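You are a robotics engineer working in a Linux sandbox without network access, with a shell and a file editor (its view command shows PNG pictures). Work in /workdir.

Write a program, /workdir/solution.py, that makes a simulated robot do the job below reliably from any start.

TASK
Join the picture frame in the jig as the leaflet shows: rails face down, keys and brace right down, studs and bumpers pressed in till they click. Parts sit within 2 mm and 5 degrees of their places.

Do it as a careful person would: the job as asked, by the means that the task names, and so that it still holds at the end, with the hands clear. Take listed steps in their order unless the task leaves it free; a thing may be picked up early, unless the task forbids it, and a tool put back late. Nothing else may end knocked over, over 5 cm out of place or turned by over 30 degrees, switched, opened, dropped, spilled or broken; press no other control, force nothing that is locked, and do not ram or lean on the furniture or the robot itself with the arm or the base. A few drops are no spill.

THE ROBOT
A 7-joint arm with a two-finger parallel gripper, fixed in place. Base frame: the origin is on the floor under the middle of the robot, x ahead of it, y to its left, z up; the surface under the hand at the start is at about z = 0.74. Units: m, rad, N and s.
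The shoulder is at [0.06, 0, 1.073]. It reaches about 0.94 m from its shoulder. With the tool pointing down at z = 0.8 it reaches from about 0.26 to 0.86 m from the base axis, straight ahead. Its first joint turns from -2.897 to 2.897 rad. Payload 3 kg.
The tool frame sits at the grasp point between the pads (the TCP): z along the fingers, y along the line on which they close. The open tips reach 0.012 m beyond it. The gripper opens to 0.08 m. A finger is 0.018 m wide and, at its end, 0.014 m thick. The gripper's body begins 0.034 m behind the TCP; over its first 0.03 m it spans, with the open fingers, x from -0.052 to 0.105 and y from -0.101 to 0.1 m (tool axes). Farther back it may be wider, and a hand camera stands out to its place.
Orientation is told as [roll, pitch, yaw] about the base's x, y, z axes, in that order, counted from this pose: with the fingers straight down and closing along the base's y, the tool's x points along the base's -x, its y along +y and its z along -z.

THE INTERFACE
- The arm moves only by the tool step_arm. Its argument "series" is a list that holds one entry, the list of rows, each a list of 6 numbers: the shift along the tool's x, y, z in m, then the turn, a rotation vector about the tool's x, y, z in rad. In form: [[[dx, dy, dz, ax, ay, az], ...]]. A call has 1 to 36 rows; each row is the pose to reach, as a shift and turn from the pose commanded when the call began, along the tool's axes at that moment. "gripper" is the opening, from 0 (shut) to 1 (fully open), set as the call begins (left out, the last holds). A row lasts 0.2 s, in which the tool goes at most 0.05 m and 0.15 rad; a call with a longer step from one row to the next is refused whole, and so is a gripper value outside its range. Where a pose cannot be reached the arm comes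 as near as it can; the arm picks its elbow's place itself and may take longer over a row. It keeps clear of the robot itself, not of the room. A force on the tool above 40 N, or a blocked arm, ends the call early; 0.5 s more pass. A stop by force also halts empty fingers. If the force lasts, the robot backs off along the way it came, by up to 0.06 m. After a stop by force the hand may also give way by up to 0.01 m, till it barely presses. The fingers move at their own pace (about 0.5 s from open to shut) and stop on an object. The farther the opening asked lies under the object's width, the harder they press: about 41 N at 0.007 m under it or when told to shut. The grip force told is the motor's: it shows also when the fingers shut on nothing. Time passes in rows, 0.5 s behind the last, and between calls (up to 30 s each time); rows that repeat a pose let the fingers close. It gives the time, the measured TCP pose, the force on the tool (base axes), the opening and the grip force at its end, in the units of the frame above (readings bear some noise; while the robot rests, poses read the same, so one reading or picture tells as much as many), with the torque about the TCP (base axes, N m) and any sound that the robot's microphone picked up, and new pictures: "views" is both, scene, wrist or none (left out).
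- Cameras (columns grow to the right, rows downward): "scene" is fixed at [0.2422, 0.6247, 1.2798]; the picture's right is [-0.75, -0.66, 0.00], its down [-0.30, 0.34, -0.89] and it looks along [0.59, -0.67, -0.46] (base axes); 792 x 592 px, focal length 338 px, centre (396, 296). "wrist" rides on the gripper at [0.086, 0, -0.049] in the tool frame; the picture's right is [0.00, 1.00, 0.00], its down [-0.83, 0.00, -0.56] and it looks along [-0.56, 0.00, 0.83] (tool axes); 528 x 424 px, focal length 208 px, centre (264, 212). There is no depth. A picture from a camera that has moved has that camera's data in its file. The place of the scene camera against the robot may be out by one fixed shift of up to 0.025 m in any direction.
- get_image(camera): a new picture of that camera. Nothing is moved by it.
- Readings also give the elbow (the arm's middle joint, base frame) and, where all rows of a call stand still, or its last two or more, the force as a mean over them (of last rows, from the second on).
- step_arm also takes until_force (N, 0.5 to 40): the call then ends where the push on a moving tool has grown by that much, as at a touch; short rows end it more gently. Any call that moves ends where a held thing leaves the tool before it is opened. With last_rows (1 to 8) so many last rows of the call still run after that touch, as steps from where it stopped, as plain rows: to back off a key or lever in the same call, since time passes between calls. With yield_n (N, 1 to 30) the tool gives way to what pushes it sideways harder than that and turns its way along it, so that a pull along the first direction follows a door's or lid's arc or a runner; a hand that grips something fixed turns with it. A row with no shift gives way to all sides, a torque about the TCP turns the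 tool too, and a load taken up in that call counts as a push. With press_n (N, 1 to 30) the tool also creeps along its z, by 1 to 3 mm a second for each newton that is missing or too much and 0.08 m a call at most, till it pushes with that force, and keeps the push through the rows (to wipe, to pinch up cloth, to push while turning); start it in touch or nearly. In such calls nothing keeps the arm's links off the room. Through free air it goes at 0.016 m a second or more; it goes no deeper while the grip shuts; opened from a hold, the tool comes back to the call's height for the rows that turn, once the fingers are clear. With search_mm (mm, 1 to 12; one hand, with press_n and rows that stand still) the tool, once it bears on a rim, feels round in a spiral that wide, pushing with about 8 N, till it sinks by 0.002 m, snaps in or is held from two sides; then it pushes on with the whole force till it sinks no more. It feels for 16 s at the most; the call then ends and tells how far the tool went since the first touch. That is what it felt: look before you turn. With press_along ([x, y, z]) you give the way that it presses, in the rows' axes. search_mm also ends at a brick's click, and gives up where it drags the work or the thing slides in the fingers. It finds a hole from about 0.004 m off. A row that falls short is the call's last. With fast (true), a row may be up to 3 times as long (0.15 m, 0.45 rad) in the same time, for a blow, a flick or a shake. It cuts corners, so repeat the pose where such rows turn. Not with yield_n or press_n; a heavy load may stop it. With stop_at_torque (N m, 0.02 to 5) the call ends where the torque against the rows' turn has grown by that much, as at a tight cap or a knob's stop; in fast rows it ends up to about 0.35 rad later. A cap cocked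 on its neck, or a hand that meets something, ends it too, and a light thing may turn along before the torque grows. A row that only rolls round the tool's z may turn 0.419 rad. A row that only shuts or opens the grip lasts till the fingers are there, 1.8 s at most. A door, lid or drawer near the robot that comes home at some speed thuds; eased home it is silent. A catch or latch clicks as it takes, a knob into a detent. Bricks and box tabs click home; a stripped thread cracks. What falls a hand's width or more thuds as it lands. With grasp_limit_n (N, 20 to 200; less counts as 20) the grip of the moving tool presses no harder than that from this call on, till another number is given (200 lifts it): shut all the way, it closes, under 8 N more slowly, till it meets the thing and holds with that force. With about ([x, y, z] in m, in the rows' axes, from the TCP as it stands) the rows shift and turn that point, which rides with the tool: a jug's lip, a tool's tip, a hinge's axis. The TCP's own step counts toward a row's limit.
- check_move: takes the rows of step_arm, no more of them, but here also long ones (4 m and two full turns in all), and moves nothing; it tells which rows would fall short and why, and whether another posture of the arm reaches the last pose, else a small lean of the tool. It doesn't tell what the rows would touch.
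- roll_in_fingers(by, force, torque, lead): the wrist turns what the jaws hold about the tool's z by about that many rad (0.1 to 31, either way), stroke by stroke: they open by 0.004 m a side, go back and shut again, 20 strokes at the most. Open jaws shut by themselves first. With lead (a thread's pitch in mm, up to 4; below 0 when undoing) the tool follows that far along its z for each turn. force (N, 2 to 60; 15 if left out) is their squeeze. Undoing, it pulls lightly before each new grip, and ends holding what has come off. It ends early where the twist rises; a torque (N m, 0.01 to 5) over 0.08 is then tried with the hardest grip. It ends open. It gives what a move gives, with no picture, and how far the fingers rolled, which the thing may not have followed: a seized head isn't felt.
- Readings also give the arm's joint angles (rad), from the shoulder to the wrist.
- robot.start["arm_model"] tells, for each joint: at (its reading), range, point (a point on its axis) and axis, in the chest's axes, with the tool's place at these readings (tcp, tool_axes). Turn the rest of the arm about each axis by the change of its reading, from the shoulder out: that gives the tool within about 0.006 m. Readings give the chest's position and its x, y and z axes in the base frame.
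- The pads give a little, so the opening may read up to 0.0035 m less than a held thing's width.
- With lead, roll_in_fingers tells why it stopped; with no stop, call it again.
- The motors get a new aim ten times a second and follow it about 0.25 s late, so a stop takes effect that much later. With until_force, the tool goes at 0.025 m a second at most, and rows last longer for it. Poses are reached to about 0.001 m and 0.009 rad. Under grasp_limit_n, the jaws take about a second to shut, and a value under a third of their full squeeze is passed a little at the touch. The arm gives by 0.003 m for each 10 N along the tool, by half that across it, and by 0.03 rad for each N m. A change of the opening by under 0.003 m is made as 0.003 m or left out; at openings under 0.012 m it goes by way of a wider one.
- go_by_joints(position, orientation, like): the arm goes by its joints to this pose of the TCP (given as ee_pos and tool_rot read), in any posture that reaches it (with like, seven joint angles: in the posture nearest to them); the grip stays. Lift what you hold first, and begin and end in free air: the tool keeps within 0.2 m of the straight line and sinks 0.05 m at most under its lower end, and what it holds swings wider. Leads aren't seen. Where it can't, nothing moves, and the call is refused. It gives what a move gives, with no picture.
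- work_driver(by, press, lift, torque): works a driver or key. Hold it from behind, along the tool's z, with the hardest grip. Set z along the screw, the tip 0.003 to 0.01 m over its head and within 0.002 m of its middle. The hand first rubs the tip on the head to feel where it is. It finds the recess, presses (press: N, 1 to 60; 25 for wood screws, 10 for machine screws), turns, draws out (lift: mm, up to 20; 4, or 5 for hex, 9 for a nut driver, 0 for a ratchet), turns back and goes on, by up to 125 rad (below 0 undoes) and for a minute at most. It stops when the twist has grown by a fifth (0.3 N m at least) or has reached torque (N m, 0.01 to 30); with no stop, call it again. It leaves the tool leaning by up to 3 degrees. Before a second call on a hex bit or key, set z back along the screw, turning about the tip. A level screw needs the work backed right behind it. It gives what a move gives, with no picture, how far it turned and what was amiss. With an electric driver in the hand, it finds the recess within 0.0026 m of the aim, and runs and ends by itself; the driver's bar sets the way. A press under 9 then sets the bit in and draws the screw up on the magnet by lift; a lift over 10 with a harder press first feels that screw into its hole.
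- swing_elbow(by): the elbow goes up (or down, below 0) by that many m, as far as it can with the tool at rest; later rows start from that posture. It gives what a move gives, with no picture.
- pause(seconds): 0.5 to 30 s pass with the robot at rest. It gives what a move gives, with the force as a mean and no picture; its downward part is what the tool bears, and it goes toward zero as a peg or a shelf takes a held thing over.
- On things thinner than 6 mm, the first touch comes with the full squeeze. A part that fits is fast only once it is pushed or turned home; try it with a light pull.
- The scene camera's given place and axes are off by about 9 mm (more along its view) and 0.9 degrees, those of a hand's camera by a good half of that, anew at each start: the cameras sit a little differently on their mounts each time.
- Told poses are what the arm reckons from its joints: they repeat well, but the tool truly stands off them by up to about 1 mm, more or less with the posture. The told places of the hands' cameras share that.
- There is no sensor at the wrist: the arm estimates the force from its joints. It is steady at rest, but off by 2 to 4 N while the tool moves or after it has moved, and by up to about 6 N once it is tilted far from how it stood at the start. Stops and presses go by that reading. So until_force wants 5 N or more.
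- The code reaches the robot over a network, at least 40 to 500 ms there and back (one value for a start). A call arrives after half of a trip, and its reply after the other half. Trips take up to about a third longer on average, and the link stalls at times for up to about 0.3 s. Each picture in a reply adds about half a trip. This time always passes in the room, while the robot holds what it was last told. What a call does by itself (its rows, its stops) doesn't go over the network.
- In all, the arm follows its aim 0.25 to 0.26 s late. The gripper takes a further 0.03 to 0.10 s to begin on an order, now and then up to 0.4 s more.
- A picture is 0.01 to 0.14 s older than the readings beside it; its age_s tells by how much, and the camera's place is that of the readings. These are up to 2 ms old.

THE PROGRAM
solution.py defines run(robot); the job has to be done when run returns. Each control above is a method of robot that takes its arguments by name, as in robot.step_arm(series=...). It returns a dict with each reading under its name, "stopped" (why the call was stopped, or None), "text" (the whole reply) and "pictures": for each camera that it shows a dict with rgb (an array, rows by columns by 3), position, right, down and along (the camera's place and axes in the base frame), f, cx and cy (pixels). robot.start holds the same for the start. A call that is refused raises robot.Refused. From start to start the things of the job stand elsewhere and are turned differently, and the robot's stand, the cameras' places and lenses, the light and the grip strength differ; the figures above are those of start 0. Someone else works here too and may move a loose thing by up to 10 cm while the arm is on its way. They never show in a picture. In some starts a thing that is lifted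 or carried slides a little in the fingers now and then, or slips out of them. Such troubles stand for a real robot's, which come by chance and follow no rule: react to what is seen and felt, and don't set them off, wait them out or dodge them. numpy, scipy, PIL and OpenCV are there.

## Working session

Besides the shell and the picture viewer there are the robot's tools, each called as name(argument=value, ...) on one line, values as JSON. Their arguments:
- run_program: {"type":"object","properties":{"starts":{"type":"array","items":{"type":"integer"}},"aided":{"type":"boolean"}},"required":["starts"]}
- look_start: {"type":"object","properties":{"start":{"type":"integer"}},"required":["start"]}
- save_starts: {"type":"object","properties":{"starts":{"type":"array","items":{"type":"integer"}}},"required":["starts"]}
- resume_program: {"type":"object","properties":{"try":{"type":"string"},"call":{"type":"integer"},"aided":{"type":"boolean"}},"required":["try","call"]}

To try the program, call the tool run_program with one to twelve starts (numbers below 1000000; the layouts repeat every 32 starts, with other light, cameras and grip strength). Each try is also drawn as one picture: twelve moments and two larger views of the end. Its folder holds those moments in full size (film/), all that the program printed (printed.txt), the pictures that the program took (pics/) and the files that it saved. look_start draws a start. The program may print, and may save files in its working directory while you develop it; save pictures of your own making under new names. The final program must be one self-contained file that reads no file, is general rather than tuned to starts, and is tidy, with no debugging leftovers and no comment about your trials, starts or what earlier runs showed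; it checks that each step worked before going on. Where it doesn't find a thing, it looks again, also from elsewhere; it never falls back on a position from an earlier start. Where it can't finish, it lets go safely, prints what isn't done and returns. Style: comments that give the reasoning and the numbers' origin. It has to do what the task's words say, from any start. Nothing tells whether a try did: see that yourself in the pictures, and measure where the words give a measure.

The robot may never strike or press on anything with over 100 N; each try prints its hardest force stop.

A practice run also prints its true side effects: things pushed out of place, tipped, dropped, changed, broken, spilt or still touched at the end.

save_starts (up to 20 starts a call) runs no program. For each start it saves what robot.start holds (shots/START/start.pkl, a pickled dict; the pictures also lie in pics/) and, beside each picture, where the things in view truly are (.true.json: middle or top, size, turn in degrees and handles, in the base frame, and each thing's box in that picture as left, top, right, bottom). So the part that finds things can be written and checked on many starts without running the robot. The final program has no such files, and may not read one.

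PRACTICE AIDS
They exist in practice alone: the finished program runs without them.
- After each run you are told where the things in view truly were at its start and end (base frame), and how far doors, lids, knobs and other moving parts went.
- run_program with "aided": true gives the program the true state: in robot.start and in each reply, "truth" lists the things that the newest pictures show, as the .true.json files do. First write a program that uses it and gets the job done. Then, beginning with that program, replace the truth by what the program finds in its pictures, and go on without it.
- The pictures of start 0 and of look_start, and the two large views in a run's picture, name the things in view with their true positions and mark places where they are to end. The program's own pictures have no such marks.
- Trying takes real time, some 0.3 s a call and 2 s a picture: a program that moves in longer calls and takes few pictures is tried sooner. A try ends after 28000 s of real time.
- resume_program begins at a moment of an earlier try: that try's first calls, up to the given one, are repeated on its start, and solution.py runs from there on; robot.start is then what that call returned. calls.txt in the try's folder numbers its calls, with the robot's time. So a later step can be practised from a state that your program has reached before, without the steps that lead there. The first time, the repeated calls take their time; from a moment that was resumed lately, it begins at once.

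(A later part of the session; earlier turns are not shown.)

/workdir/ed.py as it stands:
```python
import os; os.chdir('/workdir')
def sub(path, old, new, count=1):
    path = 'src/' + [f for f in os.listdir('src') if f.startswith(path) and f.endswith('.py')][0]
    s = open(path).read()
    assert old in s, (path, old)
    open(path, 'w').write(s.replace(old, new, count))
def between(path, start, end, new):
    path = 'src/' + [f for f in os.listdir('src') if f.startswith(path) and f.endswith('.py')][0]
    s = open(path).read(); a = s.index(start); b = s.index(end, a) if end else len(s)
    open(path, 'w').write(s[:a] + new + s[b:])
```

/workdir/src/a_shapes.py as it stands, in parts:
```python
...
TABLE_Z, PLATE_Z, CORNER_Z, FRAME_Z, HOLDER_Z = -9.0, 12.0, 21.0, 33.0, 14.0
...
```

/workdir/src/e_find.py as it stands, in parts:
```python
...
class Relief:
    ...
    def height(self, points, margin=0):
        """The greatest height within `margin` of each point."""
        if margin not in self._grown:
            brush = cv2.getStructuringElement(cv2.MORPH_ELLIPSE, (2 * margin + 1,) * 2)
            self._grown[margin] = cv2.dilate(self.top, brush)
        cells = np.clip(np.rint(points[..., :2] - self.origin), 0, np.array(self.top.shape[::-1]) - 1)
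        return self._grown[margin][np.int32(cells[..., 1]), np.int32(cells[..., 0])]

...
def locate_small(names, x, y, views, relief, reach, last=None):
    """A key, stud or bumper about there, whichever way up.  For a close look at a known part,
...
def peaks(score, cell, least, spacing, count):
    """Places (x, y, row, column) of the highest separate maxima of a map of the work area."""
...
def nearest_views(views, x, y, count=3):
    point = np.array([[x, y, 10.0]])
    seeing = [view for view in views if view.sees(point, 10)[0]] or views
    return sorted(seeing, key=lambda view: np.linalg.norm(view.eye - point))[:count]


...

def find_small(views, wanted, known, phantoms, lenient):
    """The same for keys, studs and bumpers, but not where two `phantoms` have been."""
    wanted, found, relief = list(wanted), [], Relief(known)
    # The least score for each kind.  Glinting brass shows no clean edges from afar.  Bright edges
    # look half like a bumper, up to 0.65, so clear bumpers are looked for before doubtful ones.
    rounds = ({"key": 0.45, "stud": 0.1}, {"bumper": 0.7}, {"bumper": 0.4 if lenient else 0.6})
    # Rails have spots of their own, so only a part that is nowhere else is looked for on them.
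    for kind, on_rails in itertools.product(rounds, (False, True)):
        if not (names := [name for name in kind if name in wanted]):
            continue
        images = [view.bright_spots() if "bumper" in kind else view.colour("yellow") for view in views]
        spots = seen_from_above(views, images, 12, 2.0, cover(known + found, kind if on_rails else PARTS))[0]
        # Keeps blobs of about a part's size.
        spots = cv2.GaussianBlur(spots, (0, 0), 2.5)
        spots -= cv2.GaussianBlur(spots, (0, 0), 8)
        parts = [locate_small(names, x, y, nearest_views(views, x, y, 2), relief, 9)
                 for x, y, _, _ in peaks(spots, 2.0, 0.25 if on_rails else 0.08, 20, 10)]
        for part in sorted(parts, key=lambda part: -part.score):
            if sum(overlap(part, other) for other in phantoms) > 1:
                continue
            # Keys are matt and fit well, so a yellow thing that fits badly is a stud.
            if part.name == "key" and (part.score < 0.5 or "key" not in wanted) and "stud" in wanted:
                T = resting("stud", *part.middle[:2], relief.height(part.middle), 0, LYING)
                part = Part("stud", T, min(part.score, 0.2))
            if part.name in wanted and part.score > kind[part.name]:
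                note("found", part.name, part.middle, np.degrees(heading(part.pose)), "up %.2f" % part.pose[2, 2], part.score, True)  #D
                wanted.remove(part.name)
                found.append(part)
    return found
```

View /tmp/m.png

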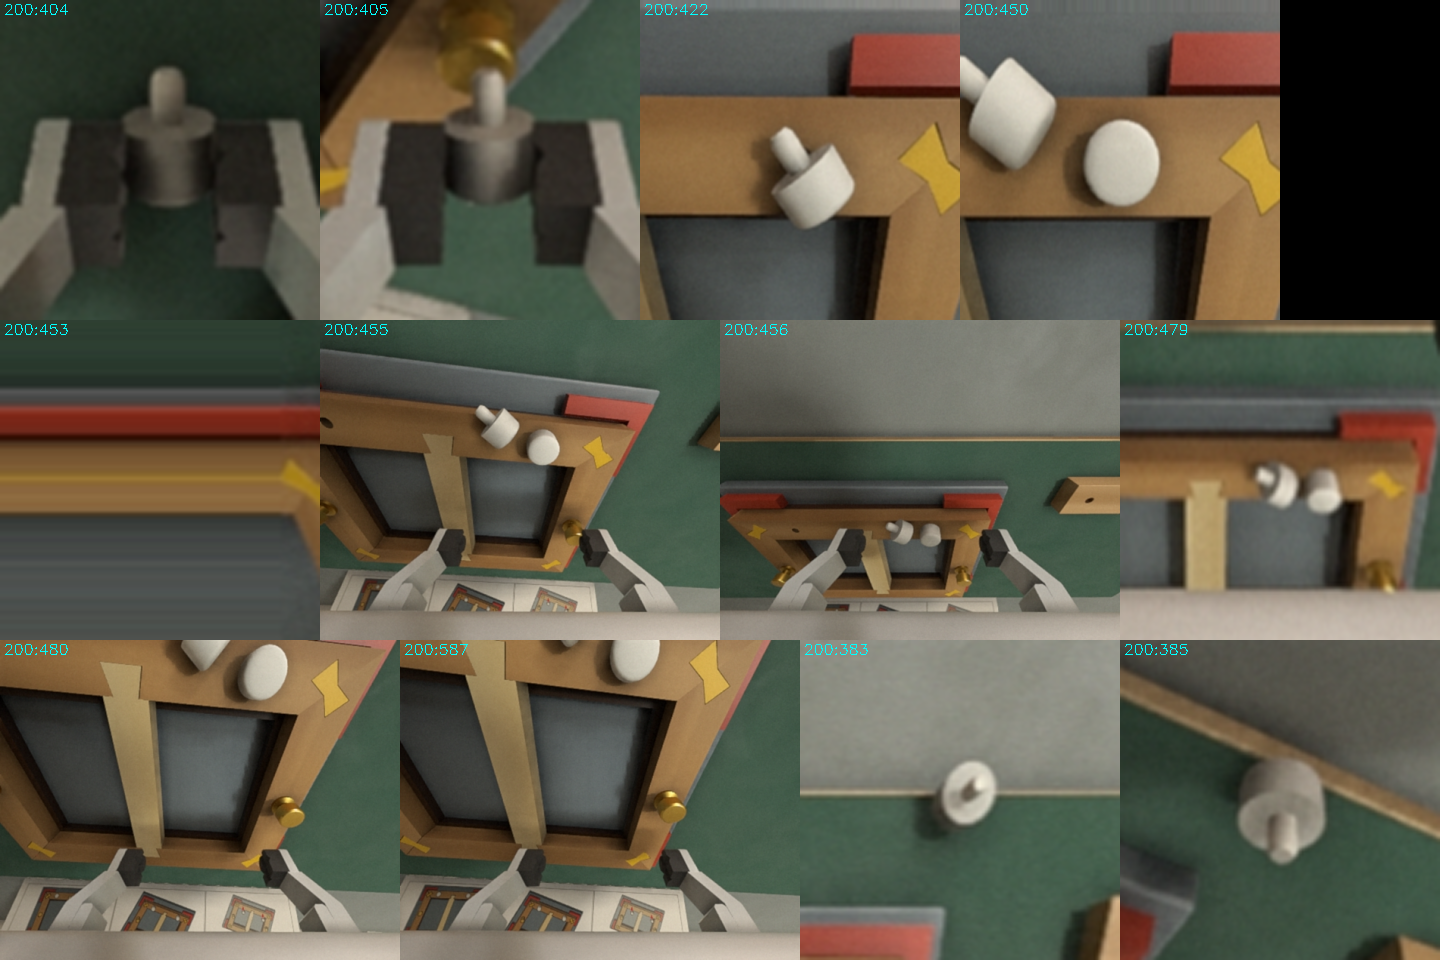

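```bash
cd /workdir && python3 - <<'E'
from ed import *
sub('e_', '''        parts = [locate_small(names, x, y, nearest_views(views, x, y, 2), relief, 9)
                 for x, y, _, _ in peaks(spots, 2.0, 0.25 if on_rails else 0.08, 20, 10)]
''', '''        parts = [locate_spot(names, x, y, nearest_views(views, x, y, 2), relief)
                 for x, y, _, _ in peaks(spots, 2.0, 0.25 if on_rails else 0.08, 20, 10)]
''')
sub('e_', '''def find_small(''', '''def locate_spot(names, x, y, views, relief):
    """The small part that shows at a spot 12 over the board.  If the line of sight passes over a
    rail, it may also lie on that, nearer to the camera."""
    places, eye = [(x, y)], views[0].eye
    nearer = eye + ((x, y, 12) - eye) * (eye[2] - FRAME_Z - 8) / (eye[2] - 12)
    if relief.height(nearer, 6) > 20 and np.hypot(*(nearer[:2] - (x, y))) > 4:
        places.append(nearer[:2])
    return max((locate_small(names, *place, views, relief, 9) for place in places),
               key=lambda part: part.score)


def find_small(''')
E
cat off.py; sed -n '/^def nearest_views/,/^def /p' src/*.py | head -12; sed -n '/^def best_fit/,/^def locate_bar/p' src/e_find.py; sed -n '/^def likeness/,/^def /p' src/*.py
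```

```text
"""offline helpers"""
import pickle, glob, sys, time
exec(open('/workdir/solution.py').read())
class Fake:
    def __init__(s, start): s.start = start
def decode(r):
    r = dict(r); r['pictures'] = {c: {**p, 'rgb': cv2.imdecode(p['rgb'], 1)} for c, p in r['pictures'].items()}
    return r
def load(run):
    s, L = pickle.load(open(f'/workdir/runs/{run}/log.pkl', 'rb'))[:2]
    st = pickle.load(open(f'/workdir/runs/{run}/state.pkl', 'rb'))
    if 'arm_model' not in s: raise SystemExit('no model')
    arm = Arm(Fake(s)); arm.base, arm.mount_error, arm.told_mount, arm.grey = st[:4]; arm.offset = st[5] if len(st) > 5 and np.ndim(st[5]) == 1 else np.zeros(3)
    def view(n):
        arm.reply = decode(L[n - 1][2]); return arm.view()
    return arm, L, st, view
def truth(arm, L, upto=None):
    out = {}
    for _, _, r in L[:upto]:
        for t in r.get('truth', []):
            c = apply(arm.base, 1e3 * np.array(t['centre']))
            out[(t['name'], tuple(np.round(c / 5)))] = (t['name'], c, np.radians(t['yaw']) + heading(arm.base), t['tilt'])
    return list(out.values())
RUNS = ['008_start1', '008_start6', '010_start2', '010_start7', '010_start11', '010_start12', '010_start21']
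def bgr(v): return np.ascontiguousarray(np.uint8(v.rgb[..., ::-1]))
def nearest_views(views, x, y, count=3):
    point = np.array([[x, y, 10.0]])
    seeing = [view for view in views if view.sees(point, 10)[0]] or views
    return sorted(seeing, key=lambda view: np.linalg.norm(view.eye - point))[:count]


def overlap(part, other):
def best_fit(guesses, views, reach, count=4):
    """The likeliest among (name, pose) guesses, each tried within `reach` and then refined."""
    scale = np.mean([view.eye[2] / view.f for view in views])
    shifts, tried = shifts_within(reach, max(2 * scale, reach / 8)), []
    for name, T in guesses:
        scores = likeness(name, T, views, shifts, blur=2.2)
        tried.append((scores.max(), name, pose(*shifts[scores.argmax()]) @ T))
    parts = []
    for _, name, T in sorted(tried, key=lambda t: -t[0]):
        if sum(part.name == name for part in parts) < count:
            T = refine(name, T, views)
            parts.append(Part(name, T, likeness(name, T, views)[0]))
    note("  fit", *['%s %.2f %.1f,' % (p.name[:3], p.score, p.pose[2, 2]) for p in parts])  #D
    return max(parts, key=lambda part: part.score)


def refine(name, T, views):
    """A resting part's pose is free on the ground; its height and lean are nearly known."""
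    upward = np.abs(T[2, :3]) > 0.7
    leaning = np.abs(T[2, :3]).max() < 0.9995
    shift = np.where(upward, 2.0 if leaning else 0.5, 3.0)
    turn = np.where(upward, 0.15, 0.12 if leaning else 0.004)
    if SHAPES[name].round:
        turn[2] = 1e-4
    elif SHAPES[name].long and leaning:
        turn[1:] = np.where(upward[1:], 0.15, 0.04)
    return fit_edges(SHAPES[name], T, views, np.r_[shift, turn], (4, 2.5, 1.5, 1.5), False)[0]


def locate_bar(names, x, y, yaw, views, relief, reach, last=None, fallen=False):
def likeness(name, T, views, shifts=((0, 0, 0),), blur=1.3, held=False):
    """How well the views show a part at a pose, for each of some shifts of it: 1 at best.

    Its edges have to lie within about `blur` pixels of edges in the pictures, with its
    material inside its outline and not outside.
    """
    shape, shifts = SHAPES[name], np.array(shifts, float)
    total, count = np.zeros(len(shifts)), 20.0 / max(len(shape.points), 200) ** 0.5
    for view in views:
        index = view.visible_edges(shape, T, False, held)
        if len(index) < 3:
            continue
        points = apply(T, shape.points[index])
        normal = view.edge_normals(points, shape.tangents[index] @ T[:3, :3].T)
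        uv = view.project(points + shifts[:, None])

        def pixels(offset):
            return tuple(np.int32(np.clip(uv + offset + 0.5, 0, view.size - 1)).T[::-1])

        way = np.int32(np.rint(np.arctan2(normal[:, 1], normal[:, 0]) * 8 / PI)) % 8
        fit = np.exp(-0.5 * (view.edge_distances()[(way[:, None], *pixels(0))] / blur) ** 2)
        material, cover = view.colour(MATERIAL.get(name, "wood")), view.silhouette(shape, T)
        for offset in (2.5 * normal, -2.5 * normal):
            u, v = np.int32(np.clip(view.project(points) + offset + 0.5, 0, view.size - 1)).T
            shown, inside = material[pixels(offset)], cover[v, u, None] > 0
            # Grey table or more wood may well lie beside a part, but hardly more yellow.
            fit -= np.where(inside, 0.4 * (1 - shown), 0.4 * shown * (MATERIAL.get(name) == "yellow"))
        total += fit.sum(0)
        count += len(index)
    return total / count


def match_outline(image, valid, outlines, cell, angles, rim):
```

```bash
cd /workdir && ls && cat build.sh && cat off.py && wc -l src/*.py && diff -r src src_bak_v3
```

```text
__pycache__
build.sh
cal0.npy
cal0.py
cal0b.npy
cal1.py
d0
data0.pkl
drops.py
dump2.py
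ed.py
explore.py
final.py
fitgeo.py
geo.py
lib0.py
mont.py
off.py
pics
res31.py
resume.py
runs
shots
solution.py
solution_final_v1.py
solution_final_v2.py
solution_final_v3.py
src
src_bak_0324
src_bak_v1
src_bak_v2
src_bak_v3
start0
summ.py
t_cal.py
t_cal2.py
t_cal3.py
t_calib.py
t_close.py
t_dims.py
t_find.py
t_fing.py
t_fing2.py
t_flip.py
t_hist.py
t_inhand.py
t_jig.py
t_keys.py
t_leaf.py
t_leaf2.py
t_over.py
t_plan.py
t_push.py
t_small.py
t_small2.py
t_small3.py
t_tint.py
t_txt.py
tile.py
#!/bin/bash
# build.sh main.py : development build
cd /workdir/src; cat [a-m]_*.py $1 dev.py > ../solution.py; python3 -m py_compile ../solution.py
"""offline helpers"""
import pickle, glob, sys, time
exec(open('/workdir/solution.py').read())
class Fake:
    def __init__(s, start): s.start = start
def decode(r):
    r = dict(r); r['pictures'] = {c: {**p, 'rgb': cv2.imdecode(p['rgb'], 1)} for c, p in r['pictures'].items()}
    return r
def load(run):
    s, L = pickle.load(open(f'/workdir/runs/{run}/log.pkl', 'rb'))[:2]
    st = pickle.load(open(f'/workdir/runs/{run}/state.pkl', 'rb'))
    if 'arm_model' not in s: raise SystemExit('no model')
    arm = Arm(Fake(s)); arm.base, arm.mount_error, arm.told_mount, arm.grey = st[:4]; arm.offset = st[5] if len(st) > 5 and np.ndim(st[5]) == 1 else np.zeros(3)
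    def view(n):
        arm.reply = decode(L[n - 1][2]); return arm.view()
    return arm, L, st, view
def truth(arm, L, upto=None):
    out = {}
    for _, _, r in L[:upto]:
        for t in r.get('truth', []):
            c = apply(arm.base, 1e3 * np.array(t['centre']))
            out[(t['name'], tuple(np.round(c / 5)))] = (t['name'], c, np.radians(t['yaw']) + heading(arm.base), t['tilt'])
    return list(out.values())
RUNS = ['008_start1', '008_start6', '010_start2', '010_start7', '010_start11', '010_start12', '010_start21']
def bgr(v): return np.ascontiguousarray(np.uint8(v.rgb[..., ::-1]))
   250 src/a_shapes.py
   282 src/b_view.py
   203 src/c_arm.py
   186 src/d_jig.py
    62 src/dev.py
   374 src/e_find.py
   332 src/f_plan.py
   646 src/g_job.py
    20 src/x_collect.py
    16 src/x_drag.py
    36 src/x_drop.py
    18 src/x_hoverdrop.py
     8 src/x_once.py
     8 src/x_push.py
    11 src/x_tilt.py
    41 src/x_touch.py
    29 src/x_wedge.py
    38 src/x_wiggle.py
  2560 total
diff -r src/e_find.py src_bak_v3/e_find.py
335,345d334
< def locate_spot(names, x, y, views, relief):
<     """The small part that shows at a spot 12 over the board.  If the line of sight passes over a
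<     rail, it may also lie on that, nearer to the camera."""
<     places, eye = [(x, y)], views[0].eye
<     nearer = eye + ((x, y, 12) - eye) * (eye[2] - FRAME_Z - 8) / (eye[2] - 12)
<     if relief.height(nearer, 6) > 20 and np.hypot(*(nearer[:2] - (x, y))) > 4:
<         places.append(nearer[:2])
<     return max((locate_small(names, *place, views, relief, 9) for place in places),
<                key=lambda part: part.score)
< 
< 
361c350
<         parts = [locate_spot(names, x, y, nearest_views(views, x, y, 2), relief)
---
>         parts = [locate_small(names, x, y, nearest_views(views, x, y, 2), relief, 9)
diff -r src/g_job.py src_bak_v3/g_job.py
213,215c213
<         # One that has dropped right by the seat would be in the way of any other.
<         found = sorted(parts(), key=lambda part: apart(part.pose, seat.pose))
<         return found[:1] if apart(found[0].pose, seat.pose) < 35 else found
---
>         return sorted(parts(), key=lambda part: apart(part.pose, seat.pose))
Only in src: x_hoverdrop.py
```

```bash
cd /workdir && cat src/e_find.py
```

```text
# ---------------------------------------------------------------- finding the parts

WORK_AREA = (-680, -420, 620, 420)      # x0, y0, x1, y1: the board and the table round it


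class Part:
    """A thing at a pose.  One that is `fixed` can't be expected to give way."""

    def __init__(self, name, T, score=1.0, fixed=False):
        self.name, self.shape, self.pose, self.score = name, SHAPES[name], T, score
        self.fixed, self.seen_close = fixed, False

    @property
    def middle(self):
        return apply(self.pose, self.shape.middle)


class Relief:
    """Height map of the fixed things and of some parts, a cell a millimetre."""

    def __init__(self, parts):
        x0, y0, x1, y1 = WORK_AREA
        self.origin = np.array([x0, y0])
        self.top = np.full((y1 - y0, x1 - x0), TABLE_Z, np.float32)
        self._grown = {}
        for shape in (BOARD, BLOCKS):
            self._add(shape, np.eye(4))
        for part in parts:
            self._add(part.shape, part.pose)

    def _add(self, shape, T):
        for k, corners in enumerate(shape.corners):
            corners = apply(T, corners) - (*self.origin, 0)
            left, top = np.maximum(np.int32(corners[:, :2].min(0)) - 1, 0)
            right, bottom = np.maximum(np.int32(corners[:, :2].max(0)) + 3, 0)
            window = self.top[top:bottom, left:right]
            if not window.size:
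                continue
            covered = shape.paint(np.zeros(window.shape, np.uint8), k, corners[:, :2] - (left, top))
            # It lies under the upper faces of the box round it.
            height, (v, u) = corners[:, 2].max(), np.indices(window.shape)
            for normal in (T[:3, :3] * np.sign(T[2, :3])).T:
                if 0.1 < normal[2] < 0.99999:
                    height = np.minimum(height, ((corners @ normal).max() - (u + left) * normal[0]
                                                 - (v + top) * normal[1]) / normal[2])
            np.maximum(window, height, out=window, where=covered > 0, casting="unsafe")

    def height(self, points, margin=0):
        """The greatest height within `margin` of each point."""
        if margin not in self._grown:
            brush = cv2.getStructuringElement(cv2.MORPH_ELLIPSE, (2 * margin + 1,) * 2)
            self._grown[margin] = cv2.dilate(self.top, brush)
        cells = np.clip(np.rint(points[..., :2] - self.origin), 0, np.array(self.top.shape[::-1]) - 1)
        return self._grown[margin][np.int32(cells[..., 1]), np.int32(cells[..., 0])]

    def clears(self, points, margin, gap):
        return np.all(self.height(points, margin) < points[:, 2] - gap)

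    def room(self, tool, opening):
        """How many mm the fingers have to spare sideways; 0 if any of the hand would touch."""
        body = apply(tool, HAND_BODY)
        if not self.clears(body, 5, 2) or near_leaflet(body, 0):
            return 0
        finger = FINGER + (0, opening / 2, 0)
        fingers = apply(tool, np.vstack([finger, finger * (1, -1, 1)]))
        return next((margin for margin in (5, 3, 2, 1) if self.clears(fingers, margin, 0.8)), 0)

    def lay(self, shape, T, off_centre=0.0, rolls=True):
        """The pose in which a bar comes to rest if it is let down from T: its weight lowest.
        Unless it `rolls`, it only tips along its length."""
        grid = np.array(list(itertools.product(*(
            np.linspace(a + 1, b - 1, n) for a, b, n in zip(shape.low, shape.high, (58, 7, 4))))))
        points = apply(T, grid[shape.contains(grid)])
        frame = flat(*apply(T, shape.middle + (off_centre, 0, 0)), heading(T))
        if rolls:
            points = points[points[:, 2] < points[:, 2].min() + 0.5]
        lift = self.height(points) - points[:, 2] + 1
        arms = np.c_[np.ones(len(points)), apply(inv(frame), points)[:, :2]]
        z, along, across = optimize.linprog([1, 0, 0], -arms, -lift, bounds=[
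            (None, None), (-0.3, 0.3), (-0.3 * rolls, 0.3 * rolls)]).x
        return frame @ pose(z=z, turn=(across, -along, 0)) @ inv(frame) @ T


def near_leaflet(points, margin):
    """Whether points come within 5 mm of the leaflet, were it shifted sideways by `margin`."""
    x, y, z = points.T
    face = np.minimum(TABLE_Z + (y + margin / 5 - LEAFLET_Y) * LEAFLET_SLOPE, LEAFLET_Z)
    return np.any((np.abs(x) < LEAFLET_X + 5 + margin) & (z < face + 5))


def resting(name, x, y, z, yaw, attitude):
    """Pose of a part, turned by `attitude` from its proper way up, on level ground at z."""
    shape = SHAPES[name]
    T = flat(x, y, 0, yaw) @ attitude @ pose(*-shape.middle)
    return raised(T, z - apply(T, shape.vertices)[:, 2].min())


UPRIGHT, LYING, ON_SIDE, UPSIDE_DOWN = np.eye(4), pitched(-PI / 2), rolled(PI / 2), pitched(PI)
LEANING = pitched(-0.93)        # a bumper may rest on its rim and the tip of its pin


def shifts_within(reach, step, axes=((1, 0, 0), (0, 1, 0))):
    steps = np.arange(-int(reach / step), int(reach / step) + 1) * step
    return np.array(list(itertools.product(steps, steps))) @ np.array(axes, float)


def best_fit(guesses, views, reach, count=4):
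    """The likeliest among (name, pose) guesses, each tried within `reach` and then refined."""
    scale = np.mean([view.eye[2] / view.f for view in views])
    shifts, tried = shifts_within(reach, max(2 * scale, reach / 8)), []
    for name, T in guesses:
        scores = likeness(name, T, views, shifts, blur=2.2)
        tried.append((scores.max(), name, pose(*shifts[scores.argmax()]) @ T))
    parts = []
    for _, name, T in sorted(tried, key=lambda t: -t[0]):
        if sum(part.name == name for part in parts) < count:
            T = refine(name, T, views)
            parts.append(Part(name, T, likeness(name, T, views)[0]))
    note("  fit", *['%s %.2f %.1f,' % (p.name[:3], p.score, p.pose[2, 2]) for p in parts])  #D
    return max(parts, key=lambda part: part.score)


def refine(name, T, views):
    """A resting part's pose is free on the ground; its height and lean are nearly known."""
    upward = np.abs(T[2, :3]) > 0.7
    leaning = np.abs(T[2, :3]).max() < 0.9995
    shift = np.where(upward, 2.0 if leaning else 0.5, 3.0)
    turn = np.where(upward, 0.15, 0.12 if leaning else 0.004)
    if SHAPES[name].round:
        turn[2] = 1e-4
    elif SHAPES[name].long and leaning:
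        turn[1:] = np.where(upward[1:], 0.15, 0.04)
    return fit_edges(SHAPES[name], T, views, np.r_[shift, turn], (4, 2.5, 1.5, 1.5), False)[0]


def locate_bar(names, x, y, yaw, views, relief, reach, last=None, fallen=False):
    """A rail or the brace about there, either way round, or in its `last` known pose."""
    name, shape, lays = names[0], SHAPES[names[0]], []
    yaws = [yaw] if name == "brace" else [yaw, yaw + PI]

    def best_of(poses):
        turns = np.arange(-2, 3) * reach / 400
        return best_fit([(name, T @ pose(turn=a * T[2, :3])) for T in poses for a in turns], views, reach)

    for yaw in yaws:
        # Over an edge a bar may have tipped either way.
        ways = [relief.lay(shape, resting(name, x, y, 0, yaw, UPRIGHT), off) for off in (-reach, reach)]
        lays += ways[:1 if np.allclose(*ways, atol=0.01) else 2]
    if name == "brace" and relief.height(np.array([x, y]), 5) >= PLATE_Z:
        # In the jig it may lie across the rails, or with one end sunk in a pocket.
        lays += [flat(x, y, FRAME_Z + 14 - 65 * abs(tilt), yaw) @ pitched(tilt)
                 for tilt in (0, -0.09, 0.09)]
    fits = [best_of(lays)]
    if last is not None and last[2, 2] < 0.9995:
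        fits.append(best_of([last]))
    if fallen and 0.15 < fits[0].score < 0.8:
        # One that has fallen among others may lie rolled by any angle.
        lays = [relief.lay(shape, resting(name, x, y, 0, yaw, rolled(k * PI / 8)), rolls=False)
                for yaw in yaws for k in (range(-3, 5) if name == "brace" else range(-6, 7))]
        # Those may have given way under it.
        sunk = [raised(T, -6) for T in lays if apply(T, shape.vertices)[:, 2].min() > 3]
        fits.append(best_of(lays + sunk))
    # The plain guess stands unless another fits clearly better.
    part = max(fits, key=lambda fit: fit.score + 0.04 * (fit is fits[0]))
    if len(names) > 1:
        part.name = "bottom rail" if has_holes(part.pose, views) else "plain rail"
        part.shape = SHAPES[part.name]
    return part


def has_holes(T, views):
    """Whether a long rail shows dark spots where the bottom rail has its holes."""
    darkness = []
    for view, hole in itertools.product(views, SHAPES["bottom rail"].holes):
        points = apply(T, np.c_[np.vstack([circle(1.5, 8), circle(8, 8)]) + hole, np.zeros(16)])
        if view.sees(points).all():
            u, v = np.int32(view.project(points) + 0.5).T
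            light = view.tints()[2][v, u]
            darkness.append(np.median(light[8:]) - light[:8].mean())
    note("  holes", np.array(darkness))  #D
    # The wood's grain varies by less than that fifth.
    return len(darkness) > 0 and np.mean(darkness) > 0.2


def locate_small(names, x, y, views, relief, reach, last=None):
    """A key, stud or bumper about there, whichever way up.  For a close look at a known part,
    `last` is that part."""
    levels = np.unique(np.round(relief.height(shifts_within(reach, reach / 2) + (x, y, 0))))

    def guesses(name, ways):
        return [(name, resting(name, x, y, z, yaw, attitude)) for z in levels for attitude, yaw in ways]

    def round_about(attitudes, count, span=2 * PI):
        return list(itertools.product(attitudes, np.arange(count) * span / count))

    plain, aslant = [(last.name, last.pose)] if last and last.seen_close else [], []
    for name in names:
        if name == "key":
            plain += guesses(name, round_about((UPRIGHT, ON_SIDE, LYING), 12, PI))
            tilts = [turn(k * PI / 8) for turn in (pitched, rolled) for k in (1, 2, 3)]
        else:
            plain += guesses(name, [(UPRIGHT, 0), (UPSIDE_DOWN, 0)] + round_about([LYING], 30)
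                             + round_about([LEANING] * (name == "bumper"), 20))
            plain += [(name, resting(name, *hole, HOLDER_Z - 9, 0, UPRIGHT)) for hole in HOLDER_HOLES
                      if np.hypot(x - hole[0], y - hole[1]) < reach + 4]
            tilts = [pitched(k * PI / 9) for k in range(1, 9)]
        aslant += guesses(name, round_about(tilts, 18))
    part = best_fit(plain, views, reach, 6)
    # Next to a step it may be propped up at any angle.
    if last and part.score < 0.58:
        other = best_fit(aslant, views, reach, 6)
        part = other if other.score > part.score + 0.08 else part
    return part


def locate_held(name, held, view):
    """A held part's pose in the tool's frame.

    Between the pads it can only shift in their plane and turn about the line between them.
    One view hardly tells how far off it is, so a slide is taken to go downward, unless the
    camera looks that way.  The pads' grooves keep a round part from turning.
    """
    shape, tool = SHAPES[name], view.tool
    middle = tool @ pose(z=5)
    ray, down = -apply(inv(middle), view.eye), -tool[2, :3]
    ray, down = np.arctan2(ray[0], ray[2]), np.arctan2(down[0], down[2])
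    pivot = middle @ pitched(down if abs(np.sin(down - ray)) > 0.5 else ray + PI / 2)
    shifts, tried = np.arange(-6, 12, 0.5)[:, None] * pivot[:3, 2], []
    for turn in [0] if shape.round else np.arange(-12, 13) * (0.015 if shape.long else 0.05):
        T = pivot @ pitched(turn) @ inv(pivot) @ tool @ held
        scores = likeness(name, T, [view], shifts, 2.0, held=True)
        tried.append((scores.max() - 0.1 * abs(turn), pose(*shifts[scores.argmax()]) @ T))
    spread = (0.7 if shape.long else 0.1, 0.2, 3, 0.003, 0.003 if shape.round else 0.1, 0.003)
    poses = [tool @ held] + [fit_edges(shape, T, [view], spread, rim_only=False, held=True, pivot=pivot)[0]
                             for T in (tool @ held, max(tried, key=lambda t: t[0])[1])]
    scores = [likeness(name, T, [view], held=True)[0] for T in poses]
    # The more a pose differs from the expected one, the better it has to fit.
    best = np.argmax(np.subtract(scores, (0, 0.12, 0.25)))
    note("  held", np.array(scores), best)  #D
    return inv(tool) @ poses[best]


def seen_from_above(views, images, z, cell, known):
    """The mean of the views' images on a plane, without what the known things cover.

    Steep views count most, since they show things of any height at their true place.
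    """
    x, y = np.meshgrid(np.arange(WORK_AREA[0], WORK_AREA[2], cell),
                       np.arange(WORK_AREA[1], WORK_AREA[3], cell))
    total, weight = 0, 0
    for view, image in zip(views, images):
        hidden = sum(np.float32(view.silhouette(*thing)) for thing in known) + np.zeros(image.shape)
        cv2.fillConvexPoly(hidden, cv2.convexHull(np.int32(view.project(LEAFLET).clip(-1e4, 1e4))), 1)
        hidden = np.float32(cv2.dilate(hidden, np.ones((3, 3))) > 0)
        laid, valid = view.from_above(image, WORK_AREA, z, cell)
        valid *= 1 - view.from_above(hidden, WORK_AREA, z, cell)[0]
        slant = np.hypot(x - view.eye[0], y - view.eye[1]) / view.eye[2]
        valid = valid * (slant < 1.5) / (1 + slant ** 2) ** 3
        total, weight = total + laid * valid, weight + valid
    return np.float32(total / (weight + 1e-6)), np.float32(weight > 0.01)


def peaks(score, cell, least, spacing, count):
    """Places (x, y, row, column) of the highest separate maxima of a map of the work area."""
    score, found = score.copy(), []
    while len(found) < count and score.max() > least:
        row, column = np.unravel_index(score.argmax(), score.shape)
        found.append((WORK_AREA[0] + cell * column, WORK_AREA[1] + cell * row, row, column))
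        cv2.circle(score, (int(column), int(row)), int(spacing / cell), -1, -1)
    return found


def find_board(views):
    """The green board's pose, which is the working frame unless the jig has been moved."""
    green, valid = seen_from_above(views, [view.colour("green") for view in views], 0, 5.0, [])
    angles = np.radians(np.arange(-30, 31))
    score, angle = match_outline(green, valid, [BOARD.prisms[0][0]], 5.0, angles, 25)
    x, y, row, column = peaks(score, 5.0, -2, 5, 1)[0]
    T, found, _ = fit_edges(BOARD, flat(x, y, 0, angle[row, column]), views,
                            (5, 5, 0.01, 1e-4, 1e-4, 0.02), (5, 3, 1.5))
    note("board", twist(T)[:2], np.degrees(heading(T)), score.max(), found)  #D
    return T if found > 0.5 else np.eye(4)


def nearest_views(views, x, y, count=3):
    point = np.array([[x, y, 10.0]])
    seeing = [view for view in views if view.sees(point, 10)[0]] or views
    return sorted(seeing, key=lambda view: np.linalg.norm(view.eye - point))[:count]


def overlap(part, other):
    """Whether a good deal of a part would lie inside another."""
    if not (part.shape.long or other.shape.long):
        return np.linalg.norm(part.middle - other.middle) < 11      # none is thinner than that
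    if not part.shape.long:
        return False
    line = part.shape.middle + np.linspace(-0.8, 0.8, 17)[:, None] * (part.shape.high[0], 0, 0)
    return other.shape.contains(apply(inv(other.pose) @ part.pose, line)).mean() > 0.2


def cover(parts, names=PARTS):
    return [(part.shape, part.pose) for part in parts if part.name in names]


def find_bars(views, wanted, known, fallen):
    """Looks for the wanted rails and brace (names, with repeats) in views from high up.  If some
    may have `fallen`, they are looked for in every attitude."""
    wanted, found = list(wanted), []
    # The second round is for bars that touch or lie on those of the first.
    for least in (0.55, 0.4):
        wood, valid = seen_from_above(views, [view.colour("wood") for view in views], 16, 3.0,
                                      cover(known + found) + [(BLOCKS, np.eye(4))])
        relief, bars = Relief(known + found), []
        for kind in (LONG_RAILS, ("short rail",), ("brace",)):
            if not (names := [name for name in kind if name in wanted]):
                continue
            angles = np.radians(np.arange(0, 180 if "brace" in kind else 360, 4))
            score, angle = match_outline(wood, valid, [SHAPES[kind[0]].prisms[0][0]], 3.0, angles, 14)
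            for x, y, row, column in peaks(score, 3.0, 0.3, 45, 7):
                bars.append(locate_bar(names, x, y, angle[row, column], nearest_views(views, x, y),
                                       relief, 10, fallen=fallen))
        # Long goes before short, as a short outline also matches a piece of a longer part.
        for bar in sorted(bars, key=lambda bar: -bar.score - bar.shape.high[0] / 400):
            if bar.name in LONG_RAILS and bar.name not in wanted:
                bar = Part(LONG_RAILS[bar.name == LONG_RAILS[0]], bar.pose, bar.score)
            if bar.name in wanted and bar.score > least and not any(overlap(bar, other) for other in found):
                note("found", bar.name, bar.middle, np.degrees(heading(bar.pose)), "up %.2f" % bar.pose[2, 2], bar.score, True)  #D
                wanted.remove(bar.name)
                found.append(bar)
    return found


def locate_spot(names, x, y, views, relief):
    """The small part that shows at a spot 12 over the board.  If the line of sight passes over a
    rail, it may also lie on that, nearer to the camera."""
    places, eye = [(x, y)], views[0].eye
    nearer = eye + ((x, y, 12) - eye) * (eye[2] - FRAME_Z - 8) / (eye[2] - 12)
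    if relief.height(nearer, 6) > 20 and np.hypot(*(nearer[:2] - (x, y))) > 4:
        places.append(nearer[:2])
    return max((locate_small(names, *place, views, relief, 9) for place in places),
               key=lambda part: part.score)


def find_small(views, wanted, known, phantoms, lenient):
    """The same for keys, studs and bumpers, but not where two `phantoms` have been."""
    wanted, found, relief = list(wanted), [], Relief(known)
    # The least score for each kind.  Glinting brass shows no clean edges from afar.  Bright edges
    # look half like a bumper, up to 0.65, so clear bumpers are looked for before doubtful ones.
    rounds = ({"key": 0.45, "stud": 0.1}, {"bumper": 0.7}, {"bumper": 0.4 if lenient else 0.6})
    # Rails have spots of their own, so only a part that is nowhere else is looked for on them.
    for kind, on_rails in itertools.product(rounds, (False, True)):
        if not (names := [name for name in kind if name in wanted]):
            continue
        images = [view.bright_spots() if "bumper" in kind else view.colour("yellow") for view in views]
        spots = seen_from_above(views, images, 12, 2.0, cover(known + found, kind if on_rails else PARTS))[0]
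        # Keeps blobs of about a part's size.
        spots = cv2.GaussianBlur(spots, (0, 0), 2.5)
        spots -= cv2.GaussianBlur(spots, (0, 0), 8)
        parts = [locate_spot(names, x, y, nearest_views(views, x, y, 2), relief)
                 for x, y, _, _ in peaks(spots, 2.0, 0.25 if on_rails else 0.08, 20, 10)]
        for part in sorted(parts, key=lambda part: -part.score):
            if sum(overlap(part, other) for other in phantoms) > 1:
                continue
            # Keys are matt and fit well, so a yellow thing that fits badly is a stud.
            if part.name == "key" and (part.score < 0.5 or "key" not in wanted) and "stud" in wanted:
                T = resting("stud", *part.middle[:2], relief.height(part.middle), 0, LYING)
                part = Part("stud", T, min(part.score, 0.2))
            if part.name in wanted and part.score > kind[part.name]:
                note("found", part.name, part.middle, np.degrees(heading(part.pose)), "up %.2f" % part.pose[2, 2], part.score, True)  #D
                wanted.remove(part.name)
                found.append(part)
    return found
```

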